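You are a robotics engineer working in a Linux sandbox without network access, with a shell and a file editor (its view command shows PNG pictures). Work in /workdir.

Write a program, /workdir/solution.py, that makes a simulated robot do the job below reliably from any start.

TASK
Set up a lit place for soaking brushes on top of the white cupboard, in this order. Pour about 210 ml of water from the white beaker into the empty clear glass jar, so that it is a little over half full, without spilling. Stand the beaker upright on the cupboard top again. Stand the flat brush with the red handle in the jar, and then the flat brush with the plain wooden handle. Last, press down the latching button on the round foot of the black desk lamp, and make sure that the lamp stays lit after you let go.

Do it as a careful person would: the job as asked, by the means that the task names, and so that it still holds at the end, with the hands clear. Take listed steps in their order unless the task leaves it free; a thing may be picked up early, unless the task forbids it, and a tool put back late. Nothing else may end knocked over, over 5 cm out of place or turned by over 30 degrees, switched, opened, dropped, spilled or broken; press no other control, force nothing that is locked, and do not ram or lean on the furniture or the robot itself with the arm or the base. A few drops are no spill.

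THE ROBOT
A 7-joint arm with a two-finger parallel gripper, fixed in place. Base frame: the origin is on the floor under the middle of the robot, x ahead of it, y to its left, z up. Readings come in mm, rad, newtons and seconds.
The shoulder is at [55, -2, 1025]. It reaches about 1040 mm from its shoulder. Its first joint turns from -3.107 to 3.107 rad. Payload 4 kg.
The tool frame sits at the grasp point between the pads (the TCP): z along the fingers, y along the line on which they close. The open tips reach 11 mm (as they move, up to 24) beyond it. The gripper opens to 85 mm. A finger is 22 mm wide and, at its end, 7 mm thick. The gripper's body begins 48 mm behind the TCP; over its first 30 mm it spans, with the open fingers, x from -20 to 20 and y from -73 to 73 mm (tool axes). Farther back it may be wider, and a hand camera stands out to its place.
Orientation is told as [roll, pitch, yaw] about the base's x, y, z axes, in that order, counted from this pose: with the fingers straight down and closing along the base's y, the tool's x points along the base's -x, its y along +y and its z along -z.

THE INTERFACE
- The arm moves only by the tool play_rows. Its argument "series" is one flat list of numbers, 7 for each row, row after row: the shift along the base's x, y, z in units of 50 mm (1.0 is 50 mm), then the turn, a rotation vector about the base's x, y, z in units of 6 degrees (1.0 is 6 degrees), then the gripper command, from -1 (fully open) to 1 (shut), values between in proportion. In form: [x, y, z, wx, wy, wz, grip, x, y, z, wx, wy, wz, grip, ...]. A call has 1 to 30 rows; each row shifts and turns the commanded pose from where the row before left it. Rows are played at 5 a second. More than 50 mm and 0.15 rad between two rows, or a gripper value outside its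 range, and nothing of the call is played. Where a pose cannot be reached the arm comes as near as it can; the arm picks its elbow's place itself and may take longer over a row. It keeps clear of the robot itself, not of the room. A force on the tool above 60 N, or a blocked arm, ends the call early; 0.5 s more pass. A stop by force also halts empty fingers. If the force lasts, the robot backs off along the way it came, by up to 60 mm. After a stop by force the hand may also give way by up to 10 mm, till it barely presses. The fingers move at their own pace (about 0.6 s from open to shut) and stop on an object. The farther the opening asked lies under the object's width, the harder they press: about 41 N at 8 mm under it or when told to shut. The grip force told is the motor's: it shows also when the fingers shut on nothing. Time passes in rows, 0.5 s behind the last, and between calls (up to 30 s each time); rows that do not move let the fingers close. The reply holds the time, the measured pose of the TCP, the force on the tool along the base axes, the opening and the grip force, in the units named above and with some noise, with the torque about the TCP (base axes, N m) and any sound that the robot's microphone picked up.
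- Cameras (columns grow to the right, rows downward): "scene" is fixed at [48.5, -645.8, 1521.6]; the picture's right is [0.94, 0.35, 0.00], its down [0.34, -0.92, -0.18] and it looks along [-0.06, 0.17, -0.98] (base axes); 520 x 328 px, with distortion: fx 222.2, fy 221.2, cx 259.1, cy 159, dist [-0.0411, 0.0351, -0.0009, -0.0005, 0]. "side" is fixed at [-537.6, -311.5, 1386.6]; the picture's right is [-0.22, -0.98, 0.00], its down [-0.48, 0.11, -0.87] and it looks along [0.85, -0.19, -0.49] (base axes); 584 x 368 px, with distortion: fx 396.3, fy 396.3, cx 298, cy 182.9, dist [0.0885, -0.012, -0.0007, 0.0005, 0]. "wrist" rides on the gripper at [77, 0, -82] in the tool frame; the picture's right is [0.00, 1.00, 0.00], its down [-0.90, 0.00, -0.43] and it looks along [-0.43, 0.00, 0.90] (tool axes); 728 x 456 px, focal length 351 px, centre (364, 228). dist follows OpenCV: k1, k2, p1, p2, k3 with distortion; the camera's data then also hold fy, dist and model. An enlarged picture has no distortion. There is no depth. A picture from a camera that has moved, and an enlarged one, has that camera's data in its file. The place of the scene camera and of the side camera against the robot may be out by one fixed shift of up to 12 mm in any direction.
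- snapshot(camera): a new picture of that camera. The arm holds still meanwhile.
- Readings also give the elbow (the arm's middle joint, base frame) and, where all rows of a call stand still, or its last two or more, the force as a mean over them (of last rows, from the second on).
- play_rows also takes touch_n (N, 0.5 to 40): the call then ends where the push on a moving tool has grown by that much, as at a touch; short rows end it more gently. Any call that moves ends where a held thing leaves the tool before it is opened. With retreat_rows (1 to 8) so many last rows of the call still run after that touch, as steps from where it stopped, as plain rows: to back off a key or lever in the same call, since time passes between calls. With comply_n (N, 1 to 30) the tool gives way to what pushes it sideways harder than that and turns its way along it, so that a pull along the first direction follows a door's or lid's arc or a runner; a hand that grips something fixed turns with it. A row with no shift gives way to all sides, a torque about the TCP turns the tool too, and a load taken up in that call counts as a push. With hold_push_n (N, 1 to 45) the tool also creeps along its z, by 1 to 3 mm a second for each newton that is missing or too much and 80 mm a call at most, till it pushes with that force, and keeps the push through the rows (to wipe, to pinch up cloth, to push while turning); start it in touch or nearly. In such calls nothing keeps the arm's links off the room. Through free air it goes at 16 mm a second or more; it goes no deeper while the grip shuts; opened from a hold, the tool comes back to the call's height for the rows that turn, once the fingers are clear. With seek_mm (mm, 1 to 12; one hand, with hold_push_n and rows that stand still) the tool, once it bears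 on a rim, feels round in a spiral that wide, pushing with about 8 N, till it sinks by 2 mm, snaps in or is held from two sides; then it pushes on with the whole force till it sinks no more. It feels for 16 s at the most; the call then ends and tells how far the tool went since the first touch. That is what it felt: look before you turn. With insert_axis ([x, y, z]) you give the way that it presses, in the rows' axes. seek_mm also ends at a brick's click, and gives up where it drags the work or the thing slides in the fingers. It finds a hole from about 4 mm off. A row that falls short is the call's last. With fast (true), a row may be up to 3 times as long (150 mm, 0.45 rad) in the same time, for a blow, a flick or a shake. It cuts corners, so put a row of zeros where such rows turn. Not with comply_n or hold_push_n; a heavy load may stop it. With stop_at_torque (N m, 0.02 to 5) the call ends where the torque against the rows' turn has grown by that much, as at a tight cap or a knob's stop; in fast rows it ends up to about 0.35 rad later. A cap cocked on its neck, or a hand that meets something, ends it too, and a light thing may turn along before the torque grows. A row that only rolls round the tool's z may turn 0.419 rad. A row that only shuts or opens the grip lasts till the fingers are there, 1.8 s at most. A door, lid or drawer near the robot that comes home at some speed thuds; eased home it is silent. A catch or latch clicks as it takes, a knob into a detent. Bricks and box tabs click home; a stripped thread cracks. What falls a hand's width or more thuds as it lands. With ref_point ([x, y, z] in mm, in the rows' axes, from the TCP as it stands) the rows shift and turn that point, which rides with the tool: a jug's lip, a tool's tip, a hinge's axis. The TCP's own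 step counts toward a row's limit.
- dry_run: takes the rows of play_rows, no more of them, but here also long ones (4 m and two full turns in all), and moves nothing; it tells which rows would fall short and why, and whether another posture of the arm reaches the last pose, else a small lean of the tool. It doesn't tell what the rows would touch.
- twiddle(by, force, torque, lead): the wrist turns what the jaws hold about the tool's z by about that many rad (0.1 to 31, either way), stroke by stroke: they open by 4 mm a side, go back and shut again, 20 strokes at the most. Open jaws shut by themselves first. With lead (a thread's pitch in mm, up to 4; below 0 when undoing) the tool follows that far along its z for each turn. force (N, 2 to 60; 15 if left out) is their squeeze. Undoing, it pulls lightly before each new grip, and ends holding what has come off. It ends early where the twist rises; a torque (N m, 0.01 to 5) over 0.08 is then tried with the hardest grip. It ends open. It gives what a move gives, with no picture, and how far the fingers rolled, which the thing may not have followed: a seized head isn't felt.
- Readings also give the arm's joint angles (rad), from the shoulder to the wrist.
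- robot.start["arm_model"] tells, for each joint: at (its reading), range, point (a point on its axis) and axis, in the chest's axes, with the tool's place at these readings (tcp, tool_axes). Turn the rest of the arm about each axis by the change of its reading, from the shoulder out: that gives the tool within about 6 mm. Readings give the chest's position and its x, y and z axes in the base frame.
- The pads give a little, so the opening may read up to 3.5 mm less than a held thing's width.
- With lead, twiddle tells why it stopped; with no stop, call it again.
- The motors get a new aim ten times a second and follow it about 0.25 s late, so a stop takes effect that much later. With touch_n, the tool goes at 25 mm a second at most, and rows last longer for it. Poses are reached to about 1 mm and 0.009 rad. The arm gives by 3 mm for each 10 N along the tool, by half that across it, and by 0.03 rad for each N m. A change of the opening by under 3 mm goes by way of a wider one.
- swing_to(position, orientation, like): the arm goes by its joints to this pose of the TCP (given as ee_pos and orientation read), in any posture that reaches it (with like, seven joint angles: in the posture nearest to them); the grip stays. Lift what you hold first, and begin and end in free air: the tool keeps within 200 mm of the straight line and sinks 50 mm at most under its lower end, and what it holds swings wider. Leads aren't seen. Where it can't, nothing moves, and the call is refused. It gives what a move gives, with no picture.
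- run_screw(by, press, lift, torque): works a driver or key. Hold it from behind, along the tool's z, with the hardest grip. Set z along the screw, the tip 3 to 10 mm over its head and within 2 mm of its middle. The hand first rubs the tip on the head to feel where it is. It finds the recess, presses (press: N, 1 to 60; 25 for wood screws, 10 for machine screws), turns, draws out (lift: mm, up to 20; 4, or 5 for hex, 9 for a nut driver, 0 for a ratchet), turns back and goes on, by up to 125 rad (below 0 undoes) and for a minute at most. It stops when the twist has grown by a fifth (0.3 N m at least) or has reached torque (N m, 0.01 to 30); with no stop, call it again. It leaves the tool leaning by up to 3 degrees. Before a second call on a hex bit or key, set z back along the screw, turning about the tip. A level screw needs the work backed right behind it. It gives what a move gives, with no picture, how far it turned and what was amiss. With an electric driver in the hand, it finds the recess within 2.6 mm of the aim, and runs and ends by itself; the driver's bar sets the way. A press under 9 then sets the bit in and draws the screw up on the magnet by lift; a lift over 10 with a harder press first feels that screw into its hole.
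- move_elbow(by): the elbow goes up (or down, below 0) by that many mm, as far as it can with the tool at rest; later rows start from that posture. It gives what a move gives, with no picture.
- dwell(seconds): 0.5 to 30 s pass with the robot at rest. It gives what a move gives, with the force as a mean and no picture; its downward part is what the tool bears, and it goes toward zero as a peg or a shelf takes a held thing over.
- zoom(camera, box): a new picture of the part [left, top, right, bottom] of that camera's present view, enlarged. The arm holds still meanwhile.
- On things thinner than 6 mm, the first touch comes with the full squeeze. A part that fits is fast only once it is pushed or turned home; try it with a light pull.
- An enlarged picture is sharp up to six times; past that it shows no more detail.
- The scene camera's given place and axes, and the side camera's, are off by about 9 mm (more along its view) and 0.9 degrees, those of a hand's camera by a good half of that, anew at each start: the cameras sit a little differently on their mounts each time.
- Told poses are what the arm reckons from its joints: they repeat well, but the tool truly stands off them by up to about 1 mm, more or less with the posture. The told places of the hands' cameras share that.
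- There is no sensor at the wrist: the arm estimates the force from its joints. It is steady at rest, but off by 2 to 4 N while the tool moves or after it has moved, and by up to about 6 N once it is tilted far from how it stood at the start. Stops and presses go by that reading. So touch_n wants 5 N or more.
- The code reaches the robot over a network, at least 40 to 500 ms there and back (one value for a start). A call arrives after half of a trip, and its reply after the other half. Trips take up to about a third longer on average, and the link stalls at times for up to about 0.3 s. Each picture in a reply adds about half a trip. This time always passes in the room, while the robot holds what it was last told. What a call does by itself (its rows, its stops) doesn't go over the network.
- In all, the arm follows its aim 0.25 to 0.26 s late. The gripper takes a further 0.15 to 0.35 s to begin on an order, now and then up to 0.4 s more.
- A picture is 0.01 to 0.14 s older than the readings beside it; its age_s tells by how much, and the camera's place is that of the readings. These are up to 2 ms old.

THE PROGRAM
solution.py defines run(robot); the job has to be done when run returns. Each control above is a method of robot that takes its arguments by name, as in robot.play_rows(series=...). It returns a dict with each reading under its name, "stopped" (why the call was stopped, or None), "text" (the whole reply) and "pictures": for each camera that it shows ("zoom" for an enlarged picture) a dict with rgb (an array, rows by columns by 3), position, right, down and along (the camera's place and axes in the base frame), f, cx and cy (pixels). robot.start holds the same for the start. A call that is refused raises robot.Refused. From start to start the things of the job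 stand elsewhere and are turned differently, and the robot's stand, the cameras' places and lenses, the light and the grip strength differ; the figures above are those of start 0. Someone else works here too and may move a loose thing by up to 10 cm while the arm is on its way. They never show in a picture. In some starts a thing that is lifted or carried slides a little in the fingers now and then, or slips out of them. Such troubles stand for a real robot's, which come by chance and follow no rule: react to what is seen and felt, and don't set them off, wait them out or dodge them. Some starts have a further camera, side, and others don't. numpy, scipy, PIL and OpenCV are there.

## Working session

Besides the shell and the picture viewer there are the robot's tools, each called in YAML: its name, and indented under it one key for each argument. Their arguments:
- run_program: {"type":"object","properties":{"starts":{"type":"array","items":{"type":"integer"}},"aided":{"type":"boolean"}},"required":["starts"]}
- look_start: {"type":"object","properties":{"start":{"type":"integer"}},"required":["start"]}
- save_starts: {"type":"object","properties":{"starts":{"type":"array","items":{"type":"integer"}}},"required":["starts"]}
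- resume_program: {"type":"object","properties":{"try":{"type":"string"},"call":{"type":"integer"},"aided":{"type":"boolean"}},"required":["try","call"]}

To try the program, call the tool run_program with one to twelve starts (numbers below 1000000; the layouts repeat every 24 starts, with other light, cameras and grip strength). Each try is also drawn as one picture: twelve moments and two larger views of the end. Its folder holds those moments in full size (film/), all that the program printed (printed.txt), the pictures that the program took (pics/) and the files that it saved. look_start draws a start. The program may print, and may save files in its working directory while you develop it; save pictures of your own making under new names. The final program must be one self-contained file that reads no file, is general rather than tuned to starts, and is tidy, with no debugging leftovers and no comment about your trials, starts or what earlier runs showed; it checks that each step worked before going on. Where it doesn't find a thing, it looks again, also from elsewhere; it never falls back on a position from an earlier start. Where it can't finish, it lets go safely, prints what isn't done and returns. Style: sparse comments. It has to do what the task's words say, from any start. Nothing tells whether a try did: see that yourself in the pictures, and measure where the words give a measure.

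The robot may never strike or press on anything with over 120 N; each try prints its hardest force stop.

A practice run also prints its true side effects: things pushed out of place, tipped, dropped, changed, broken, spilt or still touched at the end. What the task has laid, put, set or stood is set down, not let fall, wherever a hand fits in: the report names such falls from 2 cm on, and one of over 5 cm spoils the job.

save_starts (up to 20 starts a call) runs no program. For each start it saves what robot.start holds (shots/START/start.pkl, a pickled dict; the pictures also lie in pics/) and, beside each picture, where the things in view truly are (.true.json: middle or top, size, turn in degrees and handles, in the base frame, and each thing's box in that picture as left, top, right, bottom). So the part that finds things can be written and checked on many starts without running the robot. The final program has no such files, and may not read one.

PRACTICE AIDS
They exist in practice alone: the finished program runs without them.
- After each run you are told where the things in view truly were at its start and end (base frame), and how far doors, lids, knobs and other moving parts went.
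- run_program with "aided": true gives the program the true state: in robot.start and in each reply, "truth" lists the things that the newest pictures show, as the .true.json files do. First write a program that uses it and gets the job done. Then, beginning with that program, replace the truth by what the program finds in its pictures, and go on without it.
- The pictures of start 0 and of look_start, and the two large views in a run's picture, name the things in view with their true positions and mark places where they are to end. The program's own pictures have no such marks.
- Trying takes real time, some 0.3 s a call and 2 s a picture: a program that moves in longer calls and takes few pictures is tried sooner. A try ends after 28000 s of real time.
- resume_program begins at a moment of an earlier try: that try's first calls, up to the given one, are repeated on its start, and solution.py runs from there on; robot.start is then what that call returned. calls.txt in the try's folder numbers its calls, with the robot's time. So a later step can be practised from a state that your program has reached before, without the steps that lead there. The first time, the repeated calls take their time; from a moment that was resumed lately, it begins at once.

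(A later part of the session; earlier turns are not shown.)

```bash
cd /workdir/dev; cat s1_kin.py s2_arm.py
```

```text
from typing import NamedTuple

import cv2
import numpy as np
from scipy import ndimage
from scipy.optimize import least_squares
from scipy.signal import fftconvolve
from scipy.spatial.transform import Rotation

UP = np.array([0.0, 0.0, 1.0])
HAND_DOWN = np.diag([-1.0, 1.0, -1.0])
CAMERA_AT = np.array([77.0, 0.0, -82.0])
CAMERA_TILT = 25.4

# Sizes of the things, in mm.
TOP, TOP_DEPTH = 800.0, 402.0
BEAKER_HEIGHT, BEAKER_OUT, BEAKER_IN, BEAKER_FLOOR, BEAKER_TAPER = 120.0, 47.5, 45.0, 4.0, 0.04
JAR_HEIGHT, JAR_OUT, JAR_IN, JAR_FLOOR = 95.0, 39.0, 36.5, 5.0
BRUSH_LENGTH, BRUSH_THICKNESS = 200.0, 10.0
FOOT_RADIUS, FOOT_HEIGHT, BUTTON_RADIUS, BUTTON_HEIGHT = 85.0, 20.0, 8.0, 25.0
WANTED_ML = 210.0


class Failed(Exception):
    pass


# ---------------------------------------------------------------- geometry

def unit(v):
    v = np.asarray(v, float)
    return v / np.maximum(np.linalg.norm(v, axis=-1, keepdims=True), 1e-9)


def norm(v):
    return np.linalg.norm(v, axis=-1)


def level(v):
    return np.asarray(v, float) * [1, 1, 0]


def at_height(p, z):
    return np.array([p[0], p[1], z], float)


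def heading(degrees):
    a = np.radians(degrees)
    return np.stack([np.cos(a), np.sin(a), 0 * a], -1)


def dot(a, b):
    return (a * b).sum(-1)


def grid(*values):
    return [v.ravel() for v in np.meshgrid(*values, indexing="ij")]


def apply(R, v):
    return (R @ np.asarray(v, float)[..., None])[..., 0]


def turn(vector):
    vector = np.asarray(vector, float)
    return Rotation.from_rotvec(vector.reshape(-1, 3)).as_matrix().reshape(vector.shape + (3,))


def turn_about(axis, degrees):
    return turn(np.radians(degrees)[..., None] * np.asarray(axis, float))


def turn_between(R0, R1):
    R = R1 @ np.swapaxes(R0, -1, -2)
    return Rotation.from_matrix(R.reshape(-1, 3, 3)).as_rotvec().reshape(R.shape[:-1])


def frame(z, x):
    z = unit(z)
    x = unit(x - z * dot(x, z)[..., None])
    x, z = np.broadcast_arrays(x, z)
    return np.stack([x, np.cross(z, x), z], -1)


def tipped(axis, towards, degrees):
    a = np.radians(degrees)[..., None]
    return np.cos(a) * axis + np.sin(a) * towards


def segment_distance(points, a, b):
    t = np.clip((points - a) @ (b - a) / max((b - a) @ (b - a), 1e-9), 0, 1)
    return norm(points - a - t[..., None] * (b - a))


def cylinder_distance(points, centre, radius, top):
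    out = norm(points[..., :2] - centre[:2]) - radius
    over = points[..., 2] - top
    return np.hypot(np.maximum(out, 0), np.maximum(over, 0)) + np.minimum(np.maximum(out, over), 0)


def between(a, b, n):
    """n poses on the straight way from pose a (left out) to pose b; works on batches too."""
    w = turn_between(a[1], b[1])
    return [(a[0] + (b[0] - a[0]) * k / n, turn(w * k / n) @ a[1]) for k in range(1, n + 1)]


def steps(a, b, mm, rad):
    return max(1, int(np.ceil(max(np.max(norm(b[0] - a[0])) / mm, np.max(norm(turn_between(a[1], b[1]))) / rad))))


def subdivide(poses, mm, rad):
    return [pose for a, b in zip(poses, poses[1:]) for pose in between(a, b, steps(a, b, mm, rad))]


def shifted(pose, by):
    return pose[0] + by, pose[1]


def picked(poses, index):
    return [(p[index], R[index]) for p, R in poses]


class Kinematics:
    """The arm's model; every method works on a batch of postures."""

    def __init__(self, start):
        model = start["arm_model"]
        chest, origin = np.array(start["chest axes"]).T, np.array(start["chest position"])
        self.zero = np.array(model["at"])
        self.low, self.high = np.array(model["range"]).T
        self.points = np.array(model["point"]) @ chest.T + origin
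        self.axes = unit(np.array(model["axis"]) @ chest.T)
        self.tcp = chest @ model["tcp"] + origin
        self.tool = Rotation.from_matrix(chest @ np.array(model["tool_axes"]).T).as_matrix()
        self.skew = np.array([np.cross(np.eye(3), a) for a in self.axes])
        self.shoulder = self.points[1]
        self.upper, self.fore = norm(self.points[[3, 5]] - self.points[[1, 3]])
        self.hand = norm(self.tcp - self.points[5])

    def forward(self, q):
        d = (q - self.zero)[..., None, None]
        turns = np.eye(3) + np.sin(d) * self.skew + (1 - np.cos(d)) * (self.skew @ self.skew)
        R, t = np.broadcast_to(np.eye(3), (len(q), 3, 3)), np.zeros((len(q), 3))
        joints, axes = [], []
        for i in range(7):
            joints.append(R @ self.points[i] + t)
            axes.append(R @ self.axes[i])
            R = R @ turns[:, i]
            t = joints[-1] - R @ self.points[i]
        return R @ self.tcp + t, R @ self.tool, np.stack(joints, 1), np.stack(axes, 1)

    def towards(self, q, p, R, rounds, free=1.0):
        """Least-motion steps to a pose, as the robot's own controller takes them."""
        for k in range(rounds + 1):
            now_p, now_R, joints, axes = self.forward(q)
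            error = np.concatenate([(p - now_p) / 1000, turn_between(now_R, R)], 1)
            if k == rounds:
                return q, np.maximum(norm(error[:, :3]) * 1000, norm(error[:, 3:]) * 200)
            Jt = np.concatenate([np.cross(axes, now_p[:, None] - joints) / 1000, axes], 2) * np.reshape(free, (-1, 1))
            dq = (Jt @ np.linalg.solve(Jt.swapaxes(1, 2) @ Jt + 2e-5 * np.eye(6), error[..., None]))[..., 0]
            q = q + dq * np.minimum(1, 0.4 / np.maximum(np.abs(dq).max(1, keepdims=True), 1e-9))

    def postures(self, p, R, swivel, flip):
        """Joint angles for poses, with the third joint at swivel and the wrist flipped or not."""
        wrist = p - R[:, :, 2] * self.hand
        d = wrist - self.shoulder
        reach = np.clip(norm(d), 150, self.upper + self.fore - 5)
        bend = np.arccos((reach ** 2 - self.upper ** 2 - self.fore ** 2) / (2 * self.upper * self.fore))
        along, across = self.upper + self.fore * np.cos(bend), self.fore * np.sin(bend)
        ahead, aside = across * np.cos(swivel), across * np.sin(swivel)
        rise = np.clip(d[:, 2] * reach / norm(d) / np.hypot(along, ahead), -1, 1)
        pitch = np.arccos(rise) - np.arctan2(ahead, along)
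        yaw = np.arctan2(d[:, 1], d[:, 0]) + np.arctan2(aside, along * np.sin(pitch) + ahead * np.cos(pitch))
        q = np.stack([yaw, pitch, swivel + 0 * yaw, bend, 0 * yaw, 0 * yaw, 0 * yaw], 1)
        _, straight, _, axes = self.forward(q)
        basis = np.stack([np.cross(axes[:, 5], axes[:, 4]), axes[:, 5], axes[:, 4]], 2)
        M = basis.swapaxes(1, 2) @ R @ straight.swapaxes(1, 2) @ basis
        sign = np.where(flip, -1.0, 1.0)
        q[:, 4] = np.arctan2(sign * M[:, 1, 2], sign * M[:, 0, 2])
        q[:, 5] = sign * np.arccos(np.clip(M[:, 2, 2], -1, 1))
        q[:, 6] = np.arctan2(sign * M[:, 2, 1], -sign * M[:, 2, 0]) * np.sign((axes[:, 4] * axes[:, 6]).sum(1))
        q, miss = self.towards(q, p, R, 6, np.arange(7) != 2)
        return (q + np.pi) % (2 * np.pi) - np.pi, miss

    def slack(self, q):
        return np.minimum(q - self.low, self.high - q).min(-1)


# ---------------------------------------------------------------- the room and the arm

def finger_reach(opening):
    return 24.3 - 57.2 * (1 - np.sqrt(1 - ((opening / 2 - 5) / 57.2) ** 2))


def finger_balls(opening):
    tip = finger_reach(opening)
    return np.array([(x, side * (opening / 2 + 3.5), tip - z, 5) for side in (-1, 1) for x in (-6, 6) for z in (5, 17, 30)])


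def hand_balls(opening):
    """Balls (x, y, z, radius in tool axes) that cover the hand but for its pads."""
    half, tip = opening / 2, finger_reach(opening)
    links = [(half + 12, tip - 47), (0.6 * half + 30, -48), (0.15 * half + 50, -72)]
    return np.array([(0, side * y, z, 15) for side in (-1, 1) for y, z in links] + [
        (0, 0, -70, 24), (0, 0, -108, 40), (0, 0, -140, 41), (0, 0, -175, 41), (0, 0, -210, 41), (0, 0, -258, 58),
        (0, 0, -310, 72), (82, 0, -96, 26), (55, 0, -110, 12), (55, -26, -147, 24), (55, 26, -147, 24),
        (55, 0, -147, 24), (-45, 0, -108, 25)])


def whole_hand(opening):
    return np.vstack([hand_balls(opening), finger_balls(opening)])


class Room:
    """What is known to stand where. The cupboard's front is a point on its door gap and the way out to the robot."""

    def __init__(self, front, out, cameras):
        self.cameras = cameras
        self.places = {}
        self.standing = []
        self.set_front(front, out)

    def set_front(self, front, out):
        self.front, self.out = at_height(front, TOP), unit(level(out))
        self.along = np.cross(self.out, UP)

    def from_wall(self, points):
        return (points - self.front) @ self.out + TOP_DEPTH

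    def overhang(self, points):
        first = min(dot(place, self.along) for place in self.places.values())
        return np.maximum(np.maximum(dot(points - self.front, self.out) + 50, first + 30 - dot(points, self.along)), 0)

    def distance(self, points, skip=()):
        found = [self.from_wall(points)] + [norm(points - camera) - 45 for camera in self.cameras]
        if "top" not in skip:
            found.append(points[..., 2] - TOP)
        for name, radius, height in (("beaker", BEAKER_OUT, BEAKER_HEIGHT), ("jar", JAR_OUT, JAR_HEIGHT),
                                     ("foot", FOOT_RADIUS, BUTTON_HEIGHT)):
            if name in self.places and name not in skip:
                found.append(cylinder_distance(points, self.places[name], radius, TOP + height))
        if "foot" in self.places:
            base, knee, head, shade = (self.places["foot"] + self.out * out + UP * up
                                       for out, up in ((0, 25), (-78, 275), (200, 420), (212, 368)))
            found += [segment_distance(points, base, knee) - 20, segment_distance(points, knee, head) - 16,
                      norm(points - shade) - 105]
        if "standing" not in skip:
            found += [segment_distance(points, a, b) - 7 for a, b in self.standing]
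        return np.min(found, 0)

    def gap(self, poses, balls, skip=()):
        """The least free space round the balls over a list of poses (or of batches of poses)."""
        return np.min([(self.distance(p[..., None, :] + balls[:, :3] @ np.swapaxes(R, -1, -2), skip) - balls[:, 3]).min(-1)
                       for p, R in poses], 0)

    def link_gap(self, joints):
        elbow, wrist = joints[:, 3, None], joints[:, 5, None]
        return self.distance(elbow + (wrist - elbow) * np.linspace(0, 1, 6)[:, None]).min(-1) - 65


class Arm:
    def __init__(self, robot):
        self.robot, self.kinematics, self.room = robot, Kinematics(robot.start), None
        self.grip, self.load, self.chance = -1.0, np.zeros((0, 4)), np.random.default_rng(0)
        self.read(robot.start)
        self.pose = self.measured

    def read(self, reply):
        self.q = np.array(reply["joint angles"], float)
        self.measured = np.array(reply["ee_pos"], float), Rotation.from_euler("xyz", reply["orientation"]).as_matrix() @ HAND_DOWN
        self.opening = reply["opening"]

    def balls(self):
        return np.vstack([whole_hand(self.opening), self.load])

    def settle(self, reply, pose):
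        self.read(reply)
        give = 1.2 * norm(reply["contact_force"])
        arrived = not reply["stopped"] and steps(self.measured, pose, max(7, 3 + give), 0.07) == 1
        self.pose = pose if arrived else self.measured
        return arrived

    def play(self, poses, **options):
        """One row for each pose. False if the arm stopped short."""
        for first in range(0, len(poses), 30):
            part, series = poses[first:first + 30], []
            for (p0, R0), (p1, R1) in zip([self.pose] + part, part):
                series += [*(p1 - p0) / 50, *np.degrees(turn_between(R0, R1)) / 6, self.grip]
            if not self.settle(self.robot.play_rows(series=[float(v) for v in series], **options), part[-1]):
                return False
        return True

    def follow(self, poses, mm=25, rad=0.1, **options):
        return self.play(subdivide([self.pose] + poses, mm, rad), **options)

    def move(self, poses, mm=25, rad=0.1, **options):
        if not self.follow(poses, mm, rad, **options):
            raise Failed("the arm was stopped on its way")

    def retrace(self, way):
        """Goes back to the start of a way from wherever on it the hand is."""
        if way:
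            poses = way[:1] + subdivide(way, 14, 0.05)
            nearest = np.argmin([norm(p - self.pose[0]) + 200 * norm(turn_between(R, self.pose[1])) for p, R in poses])
            self.move(poses[max(nearest - 1, 0)::-1], 22, 0.08)

    def open_to(self, opening):
        self.grip = float(np.clip(1 - opening / 42.5, -1, 1))
        self.play([self.pose])

    def wait(self, seconds):
        self.read(self.robot.dwell(seconds=seconds))

    def ease(self, q, keys):
        """Plays the key poses through on the model; the worse the arm stands on the way, the lower the mark."""
        mark, travel = np.full(len(q), 0.0), 0.0
        for pose in [keys[0]] + subdivide(keys, 60, 0.22):
            before = q
            q, miss = self.kinematics.towards(q, *pose, 3)
            slack, gap = self.kinematics.slack(q), self.room.link_gap(self.kinematics.forward(q)[2])
            cost = (80 * np.maximum(0.4 - slack, 0) + 60 * np.maximum(0.45 - q[:, 3], 0) + 0.5 * np.maximum(35 - gap, 0)
                    + 30 * np.maximum(0.35 - np.abs(q[:, 5]), 0) + 30 * np.maximum(-0.5 - q[:, 1], 0)
                    + 40 * np.maximum(np.abs(q - before).max(1) - 0.4, 0))
            mark = np.minimum(mark, np.where((miss > 2) | (slack < 0.08) | (gap < 8), -np.inf, -cost))
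            travel = travel + norm(q - before)
        return mark - 0.8 * travel

    def choose(self, keys, merit, from_here=False, near=None):
        """The best of a batch of motions that the arm can follow: its index, first posture and mark, or None."""
        order = [i for i in np.argsort(-merit, kind="stable") if np.isfinite(merit[i])]
        size, best = 160 if from_here else 70, (-np.inf, None)
        for first in range(0, min(len(order), 8 * size), size):
            index = np.array(order[first:first + size])
            if best[0] > merit[index[0]] - 8:
                break
            if from_here:
                q, mark = np.tile(self.q, (len(index), 1)), merit[index]
                way = [tuple(np.repeat(v[None], len(index), 0) for v in self.pose)] + picked(keys, index)
            else:
                index, swivel, flip = grid(index, (0.0, -0.5, 0.5), (False, True))
                q, miss = self.kinematics.postures(*picked(keys, index)[0], swivel, flip)
                good = (miss < 1) & (self.kinematics.slack(q) > 0.08)
                if not good.any():
                    continue
                index, q = index[good], q[good]
                detour = 1.5 * norm(q - self.q) + (0 if near is None else 6 * norm(q - near))
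                mark, way = merit[index] - 4 * np.abs(q[:, 2]) - detour, picked(keys, index)
            mark = mark + self.ease(q, way)
            if mark.max() > best[0]:
                best = mark.max(), (index[mark.argmax()], q[mark.argmax()], mark.max())
        return best[1]

    def swing(self, q):
        p, R = (v[0] for v in self.kinematics.forward(q[None])[:2])
        orientation = Rotation.from_matrix(R @ HAND_DOWN).as_euler("xyz")
        return self.settle(self.robot.swing_to(position=p.tolist(), orientation=orientation.tolist(), like=q.tolist()), (p, R))

    def overhang(self, p, R):
        """How far the thing in the hand is beyond the part of the top that is known."""
        return self.room.overhang(p + apply(R, self.load[:, :3].mean(0))) if len(self.load) else 0 * p[..., 0]

    def sweep_of(self, a, b):
        """For a batch of joint moves, the free space at each stage and the greatest overhang."""
        a, b = np.broadcast_arrays(np.atleast_2d(a), np.atleast_2d(b))
        p, R, joints, _ = self.kinematics.forward(np.linspace(a, b, 24, axis=1).reshape(-1, 7))
        ahead = norm(level(p - self.kinematics.shoulder)) - 200
        gaps = np.min([self.room.gap([(p, R)], self.balls()), self.room.link_gap(joints), ahead], 0)
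        return gaps.reshape(-1, 24), self.overhang(p, R).reshape(-1, 24).max(1)

    def route_to(self, goal):
        """The postures on a clear way to the goal: none between, or one or two drawn from round the direct way."""
        (direct,), _ = self.sweep_of(self.q, goal)
        rise, least = 1.5 * np.arange(24) - 3, min(direct[0] - 4, direct[-1] - 4, 12)
        leaving, arriving = np.minimum(direct[0] + rise, 40), np.minimum(direct[-1] + rise[::-1], 40)

        def cost(a, b, wanted):
            gaps, overhang = self.sweep_of(a, b)
            return np.where(gaps.min(1) < least, np.inf, np.maximum(wanted - gaps, 0).max(1) + 2 * norm(b - a) + 0.08 * overhang)

        routes = [(cost(self.q, goal, np.minimum(leaving, arriving))[0], [])]
        if routes[0][0] > 2 * norm(goal - self.q) + 3:
            vias = np.linspace(self.q, goal, 9).repeat(24, 0)
            vias += self.chance.normal([0, -0.2, 0, 0, 0, 0, 0], [0.3, 0.25, 0.1, 0.3, 0.25, 0.3, 0.2], vias.shape) * self.chance.uniform(0.3, 1.4, (len(vias), 1))
            vias = vias[self.kinematics.slack(vias) > 0.12]
            out, back = cost(self.q, vias, leaving), cost(vias, goal, arriving)
            i, j = grid(np.argsort(out + norm(vias - self.q))[:12], np.argsort(back + norm(vias - goal))[:12])
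            routes += [(mark, [via]) for mark, via in zip(out + back + 1, vias)]
            routes += [(mark, [a, b]) for mark, a, b in zip(out[i] + cost(vias[i], vias[j], 40) + back[j] + 2, vias[i], vias[j])]
        mark, route = min(routes, key=lambda found: found[0])
        return [self.q, *route, goal] if np.isfinite(mark) else None

    def legs(self, a, b):
        """Splits a joint move till each part keeps close to a straight line, so that the robot takes it as planned."""
        p = self.kinematics.forward(np.linspace(a, b, 12))[0]
        if segment_distance(p, p[0], p[-1]).max() < 90 and p[:, 2].min() > min(p[0, 2], p[-1, 2]) - 20:
            return [b]
        return self.legs(a, (a + b) / 2) + self.legs((a + b) / 2, b)

    def travel(self, goal):
        route = self.route_to(goal) or self.route_to(goal)
        if route is None:
            raise Failed("there is no clear way for the arm")
        for a, b in zip(route, route[1:]):
            for q in self.legs(a, b):
                try:
                    arrived = self.swing(q)
                except self.robot.Refused:
                    p, R = self.kinematics.forward(np.linspace(self.q, q, 9)[1:])[:2]
                    arrived = self.follow(list(zip(p, R)), 35, 0.12)
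                if not arrived:
                    raise Failed("the arm was stopped on its way")
```

```bash
cd /workdir/dev; cat s3_see.py
```

```text
# ---------------------------------------------------------------- seeing

def ramp(values, low, high):
    return np.clip((values - low) / (high - low), 0, 1)


def seen_mean(values, weights=1.0, least=0.0):
    """The mean along the last axis, where hidden values (nan) count as nought only if over 1 - least are hidden."""
    weights = np.broadcast_to(weights, values.shape)
    seen = np.where(np.isnan(values), 0, weights).sum(-1)
    return np.nansum(values * weights, -1) / np.maximum(seen, least * weights.sum(-1) + 1e-9)


def finger_outlines(opening):
    half, tip = opening / 2, finger_reach(opening)
    pad = [(half, tip - 1), (half + 10, tip - 1), (half + 17, tip - 40), (half, tip - 40)]
    link = [(half, tip - 42), (half + 18, tip - 42), (0.5 * half + 48, -54), (0.3 * half + 55, -70), (8, -70)]
    return [np.array([(x, side * y, z) for x in (-depth, depth) for y, z in outline])
            for outline, depth in ((pad, 11), (link, 18)) for side in (-1, 1)]


class View:
    """A picture and its camera. mount holds the camera's shift and turn from its told place, and may be refined later."""

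    def __init__(self, picture, mount=np.zeros(6), tool=None, opening=None):
        self.picture, self.mount, self.f = picture, mount, picture["f"]
        self.told = np.array(picture["position"]), np.stack([picture[k] for k in ("right", "down", "along")], 1)
        rgb = cv2.GaussianBlur(picture["rgb"].astype(np.float32), (0, 0), 0.6) + 4
        light, hues = np.log(rgb.mean(2)), np.log(rgb[..., :2] / rgb[..., 1:])
        pale = (light > np.median(light)) & (np.abs(hues).max(2) < 0.2)
        if pale.mean() > 0.01:
            hues -= np.median(hues[pale], 0)
        self.light = light - np.percentile(light, 85)
        self.red, self.yellow = hues[..., 0], hues[..., 1]
        self.grey = 1 - ramp(np.abs(hues).sum(2), 0.22, 0.4)
        self.colours = {"red": ramp(self.red - self.yellow, 0.15, 0.8),
                        "wood": ramp(self.yellow, 0.07, 0.36) * ramp(self.red, -0.05, 0.1) * ramp(self.red - self.yellow, 0.5, 0.25)}
        if opening is not None:
            self.hide(finger_outlines(opening), tool)

    def hide(self, solids, pose):
        """Blanks what lies behind convex solids, given by their corners in the axes of a pose."""
        hidden = np.zeros(self.light.shape, np.uint8)
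        for corners in solids:
            cv2.fillConvexPoly(hidden, cv2.convexHull(self.pixels(pose[0] + corners @ pose[1].T).astype(np.int32)), 1)
        for layer in (self.light, self.red, self.grey, *self.colours.values()):
            layer[cv2.dilate(hidden, np.ones((7, 7))) > 0] = np.nan

    def pose(self, mount=None):
        mount = self.mount if mount is None else mount
        return self.told[0] + self.told[1] @ mount[:3], self.told[1] @ turn(mount[3:])

    def pixel_size(self, point):
        return norm(point - self.told[0]) / self.f

    def pixels(self, points):
        position, axes = self.pose()
        local = (points - position) @ axes
        x, y = (local[..., k] / np.maximum(local[..., 2], 1.0) for k in (0, 1))
        if "dist" in self.picture:
            (k1, k2, p1, p2, k3), r = self.picture["dist"], x * x + y * y
            gain = np.where(r < 2.2, 1 + k1 * r + k2 * r ** 2 + k3 * r ** 3, 9)
            x, y = x * gain + 2 * p1 * x * y + p2 * (r + 2 * x * x), y * gain + p1 * (r + 2 * y * y) + 2 * p2 * x * y
        return np.stack([self.picture["cx"] + self.f * x, self.picture["cy"] + self.picture.get("fy", self.f) * y], -1)

    def on_plane(self, pixels, point, normal=UP, mount=None):
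        position, axes = self.pose(mount)
        rays = np.c_[(pixels - [self.picture["cx"], self.picture["cy"]]) / self.f, np.ones(len(pixels))] @ axes.T
        return position + rays * ((point - position) @ normal / (rays @ normal))[:, None]

    def aim(self):
        return self.on_plane(np.array([[self.picture["cx"], self.picture["cy"]]]), UP * TOP)[0]

    def sample(self, layers, points):
        rows, columns = np.moveaxis(self.pixels(points)[..., ::-1], -1, 0) - 0.5
        return [ndimage.map_coordinates(layer, [rows, columns], order=1, cval=np.nan) for layer in layers]


def find_front(views, shoulder):
    """The gap between the top and the doors: a thin dark line in white, with the robot and the floor on its outer side."""
    points = []
    for view in views:
        light = np.nan_to_num(view.light, nan=-3)
        around = ndimage.grey_closing(light, 5)
        line = (around - light > 0.07) & (around > -0.55) & (ndimage.minimum_filter(np.nan_to_num(view.grey), 3) > 0.5)
        pixels = np.argwhere(line)[:, ::-1] + 0.5
        found = view.on_plane(pixels, UP * TOP)
        points.append(found[(norm(found - view.told[0]) < 900) & ((found - view.told[0]) @ view.told[1][:, 2] > 0)])
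    points, lines = np.vstack(points), []
    for out in heading(np.arange(0, 360, 0.5)):
        votes = ndimage.uniform_filter1d(np.histogram((shoulder - points) @ out, np.arange(100, 600, 2))[0] * 1.0, 2)
        lines.append((votes.max(), 100 + 2 * votes.argmax(), out))
    best = (0.0, None)
    for _, offset, out in sorted(lines, key=lambda line: -line[0])[:60]:
        middle = at_height(shoulder, TOP) - out * offset
        for width in (4, 2.5, 2):
            near = points[np.abs((points - middle) @ out) < width]
            if len(near) < 30:
                break
            middle = near.mean(0)
            way = np.linalg.svd(near - middle, full_matrices=False)[2][0]
            out = np.cross(UP, way) * np.sign(np.cross(UP, way) @ out)
        else:
            along = np.unique(np.round((near - middle) @ way / 10)) * 10
            spots = middle + way * along[:, None, None] + out * np.array([-25, -60, -200, 130, 200])[:, None]
            white = np.concatenate([grey * ramp(light, -0.9, -0.6) for grey, light in
                                    (view.sample((view.grey, view.light), spots) for view in views)])
            inner, outer = seen_mean(white[:, :3].ravel()), seen_mean(1 - white[:, 3:].ravel())
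            mark = 10 * len(along) * ramp(inner, 0.4, 0.8) * ramp(outer, 0.3, 0.7)
            if mark > max(best[0], 130):
                best = mark, (middle, out)
    return best[1]


class Ring(NamedTuple):
    """A round feature: a dark "band", a "step" from dark inside to white outside, or an "edge" of either sense."""
    kind: str
    radius: float
    height: float
    spread: float
    contrast: float
    least_share: float = 0.5
    darkest: float = -9.0

    def widened(self, pixel_size):
        return self._replace(spread=max(self.spread, pixel_size * (2.0 if self.kind == "band" else 1.0)))

    def strength(self, at):
        """at(r) gives the lightness and the greyness r mm outside the feature."""
        (inner, _), (outer, grey) = at(-self.spread), at(self.spread)
        if self.kind == "band":
            return (np.minimum(inner, outer) - at(0)[0]) / self.contrast
        if self.kind == "edge":
            return np.abs(outer - inner) / self.contrast
        return (outer - inner) * grey * (at(-4 * self.spread)[0] > self.darkest) / self.contrast

    def strength_along(self, view, centre, ways, radius):
        return self.strength(lambda by: view.sample((view.light, view.grey), centre + ways * (radius + by)))


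RINGS = {"jar": Ring("band", 37.4, JAR_HEIGHT, 2.6, 0.45, least_share=0.38), "foot": Ring("step", FOOT_RADIUS - 1, 12, 5.0, 0.9),
         "beaker": Ring("step", BEAKER_IN, BEAKER_HEIGHT, 1.1, 0.12, least_share=0.62, darkest=-1.35)}
HELD_RIM = Ring("step", BEAKER_IN, BEAKER_HEIGHT, 0.6, 0.035)


def search_ring(view, ring, middle, axes, spans):
    """The best place and radius for a ring within a level rectangle, and the share of the ring that shows there."""
    middle = at_height(middle, TOP + ring.height)
    ring = ring.widened(max(1.15 * (view.told[0][2] - middle[2]), 120) / view.f)
    cell, radii = ring.spread / (1.25 if ring.spread < 2 else 2.5), ring.radius * np.linspace(0.95, 1.05, 5)
    pad = int(radii[-1] / cell) + 2
    a, b = (np.arange(-int(span / cell) - pad, int(span / cell) + pad + 1) * cell for span in spans)
    layers = view.sample((view.light, view.grey), middle + a[:, None, None] * axes[0] + b[None, :, None] * axes[1])
    total, count = np.zeros((2, len(radii), len(a) - 2 * pad, len(b) - 2 * pad), np.float32)
    for way in heading(np.arange(0, 360, 7.5))[:, :2] / cell:
        strength = ring.strength(lambda by: [np.roll(layer, -np.round(way * by).astype(int), (0, 1)) for layer in layers])
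        seen, strength = np.isfinite(strength), np.nan_to_num(np.clip(strength, -0.3, 1))
        for k, (i, j) in enumerate(np.round(pad + way * radii[:, None]).astype(int)):
            window = np.s_[i:i + total.shape[1], j:j + total.shape[2]]
            total[k] += strength[window]
            count[k] += seen[window]
    share = total / np.maximum(count, 32)
    k, i, j = np.unravel_index(share.argmax(), share.shape)
    return middle + a[i + pad] * axes[0] + b[j + pad] * axes[1], radii[k], share.max()


def ring_edges(view, ring, centre, ways, reach):
    """The pixels at which the ring's edge shows within reach of where it is expected, one for each way out at most."""
    ring, radii = ring.widened(0.9 * view.pixel_size(centre)), ring.radius + np.linspace(-reach, reach, 41)
    strength = np.nan_to_num(ring.strength_along(view, centre, ways[:, None], radii[:, None]))
    peak, where = strength.max(1, keepdims=True), strength.argmax(1)[:, None]
    weight = np.maximum(strength - 0.6 * peak, 0) * (np.abs(radii - radii[where]) < 1.5 * ring.spread)
    good = (peak[:, 0] > 0.5) & (np.abs(where[:, 0] - 20) < 19)
    return view.pixels(centre + ways[good] * (weight[good] @ radii / weight[good].sum(1))[:, None])


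def circle_through(points):
    flat = points[:, :2] - points[0, :2]
    x, y, c = np.linalg.lstsq(np.c_[2 * flat, np.ones(len(flat))], (flat ** 2).sum(1), rcond=None)[0]
    return points[0] + [x, y, 0], np.sqrt(c + x * x + y * y)


def trace_ring(view, ring, centre, radius):
    """The edge pixels of a level ring that has been found roughly, or None."""
    size = view.pixel_size(centre)
    for reach in (2.2, 1.6):
        pixels = ring_edges(view, ring._replace(radius=radius), centre, heading(np.arange(0, 360, 4)), max(reach * size, reach, ring.spread))
        for width in (2.5, 1.5, 0.9):
            if len(pixels) < 36:
                return None
            points = view.on_plane(pixels, centre)
            centre, radius = circle_through(points)
            pixels = pixels[np.abs(norm(points - centre) - radius) < width * max(size, 0.6, ring.spread / 4)]
    return pixels if len(pixels) >= 36 and abs(radius / ring.radius - 1) < 0.08 else None


def ring_shows(view, ring, place):
    """Whether the ring is where it is expected, judged by as little of it as is in view."""
    centre, radii = at_height(place, TOP + ring.height), ring.radius + np.linspace(-2, 2, 9)[:, None]
    strength = ring.widened(view.pixel_size(centre)).strength_along(view, centre, heading(np.arange(0, 360, 3))[:, None], radii)
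    strength = strength[np.isfinite(strength).all(1)]
    return len(strength) >= 4 and (strength.max(1) > 0.5).mean() > 0.8


def ring_place(view, ring, pixels, mount=None):
    centre, radius = circle_through(view.on_plane(pixels, UP * (TOP + ring.height), mount=mount))
    return at_height(centre, TOP), radius - ring.radius


def fit_mount(series):
    """The camera's offset with which the sightings (view, ring, pixels) of each series agree best."""
    def errors(x):
        found = [x[:3] / 4.5, x[3:6] / 0.008, x[6:] / 0.3]
        for sightings, oversize in zip(series, x[6:]):
            places, radii = (np.array(v) for v in zip(*(ring_place(*sighting, x[:6]) for sighting in sightings)))
            doubt = np.array([view.pixel_size(places[0]) * (90 / len(pixels)) ** 2 for view, _, pixels in sightings])
            weight = 1 / np.hypot(0.5, 0.4 * doubt)
            found += [((places - weight ** 2 @ places / (weight ** 2).sum()) * weight[:, None])[:, :2].ravel(),
                      (radii - oversize) / np.hypot(0.1, 0.2 * doubt)]
        return np.concatenate(found)

    return least_squares(errors, np.zeros(6 + len(series)), loss="soft_l1", f_scale=2.0, x_scale="jac").x[:6]


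def beaker_radius(height):
    return BEAKER_IN - BEAKER_TAPER * (BEAKER_HEIGHT - height)


def water_ml(name, height):
    if name == "jar":
        return np.pi * JAR_IN ** 2 * (height - JAR_FLOOR) / 1000
    return np.pi * beaker_radius((height + BEAKER_FLOOR) / 2) ** 2 * (height - BEAKER_FLOOR) / 1000


def water_level(view, name, place):
    """The height of the water's bluish edge on the inner wall, as seen through the mouth, or None."""
    rim = RINGS[name].height
    heights = np.arange(8, rim - 2, 0.25)
    radii = (beaker_radius(heights) if name == "beaker" else np.full(len(heights), JAR_IN)) - 0.4
    wall = place + UP * heights[:, None, None] + heading(np.arange(0, 360, 4)) * radii[:, None, None]
    camera = view.pose()[0]
    mouth = wall + (camera - wall) * ((TOP + rim - wall[..., 2]) / (camera[2] - wall[..., 2]))[..., None]
    red = np.where(norm(level(mouth - place)) < radii[-1] - 2, view.sample([view.red], wall)[0], np.nan)
    step = red[16:] - red[:-16]
    rise = seen_mean(np.clip(step, -0.02, 0.06), least=0.2) + 0.1 * seen_mean(np.clip(step, -0.15, 0.15), least=0.2)
    best = rise.argmax()
    near = slice(max(best - 16, 0), best + 17)
    weight = np.maximum(rise[near] - 0.6 * rise[best], 0)
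    return weight @ heights[8:-8][near] / weight.sum() if rise[best] > 0.018 else None


def beaker_in_hand(view, tool, held):
    """The pose in the tool's axes at which the held beaker's rim shows near the expected one, or None."""
    rim, axes = carried(tool, held)
    pinch, ways = rim - axes @ [46, 0, 8], heading(np.arange(-140, 141, 4))

    def posed(x):
        R = turn_about(axes[:, 0], x[..., 3])
        return pinch + x[..., :3] @ axes.T + R @ (rim - pinch), R @ axes

    def errors(x):
        centre, R = posed(x)
        return np.r_[(norm(view.on_plane(pixels, centre, R[:, 2]) - centre) - HELD_RIM.radius) / 0.3, x / doubt]

    doubt = np.array([1.0, 2.5, 2.5, 4.0])
    x = np.stack(grid((-1, 0, 1), np.arange(-6, 7), np.arange(-12, 4), np.arange(-18, 19, 1.5)), 1)
    centres, R = posed(x)
    inner, outer = (np.clip(ring.strength_along(view, centres[:, None], ways[::2] @ R.swapaxes(1, 2), ring.radius), -0.3, 1)
                    for ring in (HELD_RIM, Ring("edge", BEAKER_OUT + 0.5, BEAKER_HEIGHT, 1.0, 0.06)))
    x = x[np.argmax(seen_mean(inner + outer, least=0.5) - 0.1 * np.log1p(((x / doubt) ** 2).sum(1)))]
    for _ in range(2):
        centre, R = posed(x)
        pixels = ring_edges(view, HELD_RIM, centre, ways @ R.T, 1.1)
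        fit = least_squares(errors, x, loss="soft_l1")
        x = fit.x
    return relative(tool, posed(x)) if (np.abs(fit.fun[:-4]) < 1).sum() >= 20 else None


def climb(score, x, steps, rounds=5):
    """The best point near x, by ever finer grids; score takes a batch of points."""
    tries = np.stack(grid(*[(-1, -0.5, 0, 0.5, 1) if len(x) < 4 else (-1, 0, 1)] * len(x)), 1) * steps
    for k in range(rounds):
        marks = score(x + tries * 0.6 ** k)
        x = x + tries[marks.argmax()] * 0.6 ** k
    return x, marks.max()


def brush_contrasts(view, name, tips, axes, lowest=68):
    """For a batch of brushes, how the colour drops across the handle's sides, end and neck, and the bristles' root."""
    z = np.r_[BRUSH_LENGTH, 60, 29, np.linspace(lowest, 194, 14)]
    radius = np.interp(z, (60, 125, BRUSH_LENGTH), (4.9, 5.9, 3.3))[:, None]
    middle, axes = tips[:, None] + axes[:, None] * z[:, None], axes[:, None]
    ray = unit(middle - view.pose()[0])
    side = unit(np.cross(axes, ray))
    ahead, near, edge = np.cross(ray, side), np.cross(axes, side) * radius, side * radius

    def drop(colour, points, ways):
        gaps = ways[:, :, None] * np.array([0.8, 1.8, 3.2])[:, None]
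        inside, outside = view.sample([view.colours[colour]], points[:, :, None] + np.stack([-gaps, gaps]))[0]
        return (inside - outside).reshape(len(tips), -1)

    def across(colour, k, sense, rise, half):
        return drop(colour, (middle + rise * near)[:, k, None] + side[:, k, None] * [[-half], [half]], sense * ahead[:, k, None])

    sides = np.hstack([drop(name, (middle + sense * edge)[:, 3:], sense * side[:, 3:]) for sense in (-1, 1)])
    return (sides, across(name, 0, 1, np.sign(dot(axes, ray))[..., None], 0.8), across(name, 1, -1, 1.05, 1.0),
            across("wood", 2, 1, 1.05, 5.0))


def weighed(parts, weights, hidden=0.25):
    return sum(weight * np.nan_to_num(part, nan=hidden).mean(1) for part, weight in zip(parts, weights))


def lying_brush(middle, way):
    return middle + way * BRUSH_LENGTH / 2 + UP * BRUSH_THICKNESS / 2, frame(-way, UP)


def brush_middle(brush):
    return brush[0] + brush[1][:, 2] * BRUSH_LENGTH / 2


def lying_contrasts(view, name, x):
    tips, R = lying_brush(np.c_[x[:, :2], np.full(len(x), TOP)], heading(x[:, 2]))
    return brush_contrasts(view, name, tips, R[..., 2])


def fit_lying(view, name, middle, way, shifts):
    """The best pose of a lying brush along a line, its mark, and how well its sides, end, neck and root show."""
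    def score(x):
        return weighed(lying_contrasts(view, name, x), (0.46, 0.18, 0.18, 0.18))

    x = np.c_[(middle + way * shifts[:, None])[:, :2], np.full(len(shifts), np.degrees(np.arctan2(way[1], way[0])))]
    x, mark = climb(score, x[score(x).argmax()], [2.0, 2.0, 1.5])
    shown = [seen_mean(part[0], least=0.4) for part in lying_contrasts(view, name, x[None])]
    return lying_brush(at_height(x, TOP), heading(x[2])), mark, shown


def search_brush(view, name, middle, axes, spans):
    """The best pose for a lying brush within a level rectangle, its mark, and whether the way it points is plain."""
    a, b = (np.arange(-span, span, 1.5) for span in spans)
    spots = at_height(middle, TOP + BRUSH_THICKNESS / 2) + a[:, None, None] * axes[0] + b[None, :, None] * axes[1]
    coloured = view.sample([view.colours[name]], spots)[0] > 0.45
    parts, count = ndimage.label(coloured & ~ndimage.maximum_filter(ndimage.minimum_filter(coloured, 14), 20))
    best = None, 0.0, False
    for k in np.argsort(-np.bincount(parts.ravel(), minlength=count + 1)[1:])[:8]:
        points = spots[parts == k + 1]
        centre = points.mean(0)
        way = np.linalg.svd(points - centre, full_matrices=False)[2][0]
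        if len(points) < 50 or np.ptp((points - centre) @ way) < 30:
            continue
        fits = [fit_lying(view, name, centre, sense * way, np.arange(-40, 100, 2.0)) for sense in (-1, 1)]
        (_, other, _), (pose, mark, (sides, end, neck, root)) = sorted(fits, key=lambda fit: fit[1])
        if mark > max(best[1], 0.33) and sides > 0.35:
            best = pose, mark, min(neck, max(root, end)) > 0.35 and mark > other + 0.04
    return best


def brush_in_hand(view, tool, name, held):
    """The held brush's pose in the tool's axes; it may have slid along the pads and turned between them."""
    tip, axes = carried(tool, held)
    pinch = tip + axes[:, 2] * (axes[:, 2] @ (tool[0] + tool[1][:, 2] * 17 - tip))

    def posed(x):
        R = turn_about(tool[1][:, 1], x[:, 1]) @ axes
        return pinch + R[..., 2] * (x[:, :1] - norm(pinch - tip)) + x[:, 2:] @ tool[1].T[1:], R

    def score(x):
        tips, R = posed(x)
        unlikely = 0.02 * np.log1p(((x / [3, 3, 1, 3]) ** 2).sum(1))
        return weighed(brush_contrasts(view, name, tips, R[..., 2]), (0.35, 0.25, 0.25, 0.15), 0) - unlikely

    x = np.stack(grid(np.arange(-30, 31, 2.0), np.arange(-40, 41, 1.0), [0], (-12, -6, 0)), 1)
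    x, mark = climb(score, x[score(x).argmax()], [1.5, 1.0, 1.0, 2.0], 7)
    return relative(tool, [v[0] for v in posed(x[None])]), mark


def search_standing(views, name, jar):
    """The ends of the brush that stands in the jar, and its mark."""
    def line(x):
        tips = jar + np.c_[x[:, :2], np.full(len(x), JAR_FLOOR)]
        return tips, unit(jar + np.c_[x[:, 2:], np.full(len(x), JAR_HEIGHT)] - tips)

    def score(x):
        outside = np.maximum(np.maximum(norm(x[:, :2]), norm(x[:, 2:])) - (JAR_IN - 2), 0)
        return np.mean([weighed(brush_contrasts(view, name, *line(x), 115)[:2], (0.75, 0.25), 0.15) for view in views], 0) - 0.03 * outside

    disc = np.stack(grid(*[np.arange(-32, 33, 4.0)] * 2), 1)
    disc = disc[norm(disc) < JAR_IN - 2]
    x = np.hstack([disc[index] for index in grid(np.flatnonzero((disc % 8 == 0).all(1)), np.arange(len(disc)))])
    tips, axes = line(x)
    points, rough = tips[:, None] + axes[:, None] * np.r_[np.linspace(115, 192, 8), 215, 230][:, None], 0
    for view in views:
        colour = np.nan_to_num(view.colours[name])
        thin = colour - ndimage.grey_opening(colour, int(24 / view.pixel_size(jar + UP * 150)))
        rough = rough + np.nan_to_num(view.sample([ndimage.gaussian_filter(thin, 5)], points)[0]) @ np.r_[np.ones(8), -1, -1]
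    x, mark = max((climb(score, x[k], [4, 4, 2.5, 2.5], 7) for k in np.argsort(-rough)[:12]), key=lambda found: found[1])
    tips, axes = line(x[None])
    return (tips[0], tips[0] + axes[0] * BRUSH_LENGTH), mark


def search_button(view, foot):
    """The top of the button, as the roundest small outline on the lamp's foot, and how far it outdoes the next best."""
    steps = np.arange(-84, 84.1, 0.4)
    offsets = np.stack(np.meshgrid(steps, steps, [BUTTON_HEIGHT], indexing="ij"), -1)[:, :, 0]
    flat = view.sample([view.light], foot + offsets)[0]
    slope = np.dot(np.stack(np.gradient(ndimage.gaussian_filter(flat, 1.0)), -1), [1, 1j])
    grain, slope = 2.5 * np.nanmedian(np.abs(slope)) + 1e-3, np.nan_to_num(slope)
    reach = np.dot(offsets[180:241, 180:241, :2], [1, 1j])
    ring = np.exp(-((np.abs(reach) - BUTTON_RADIUS) / 0.7) ** 2 - 2j * np.angle(reach))
    roundness = fftconvolve(slope ** 2 / (np.abs(slope) ** 2 + grain ** 2), ring, "same").real / np.abs(ring).sum()
    roundness[np.abs(norm(level(offsets)) - 52) > 22] = 0
    best = offsets[np.unravel_index(roundness.argmax(), roundness.shape)]
    return foot + best, roundness.max() - roundness[norm(offsets - best) > 2.5 * BUTTON_RADIUS].max()


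def brightening(before, after):
    """By how much the lamp's warm light has grown between two views from the same place."""
    return np.log(after.picture["rgb"][..., 0].mean() / before.picture["rgb"][..., 0].mean())
```

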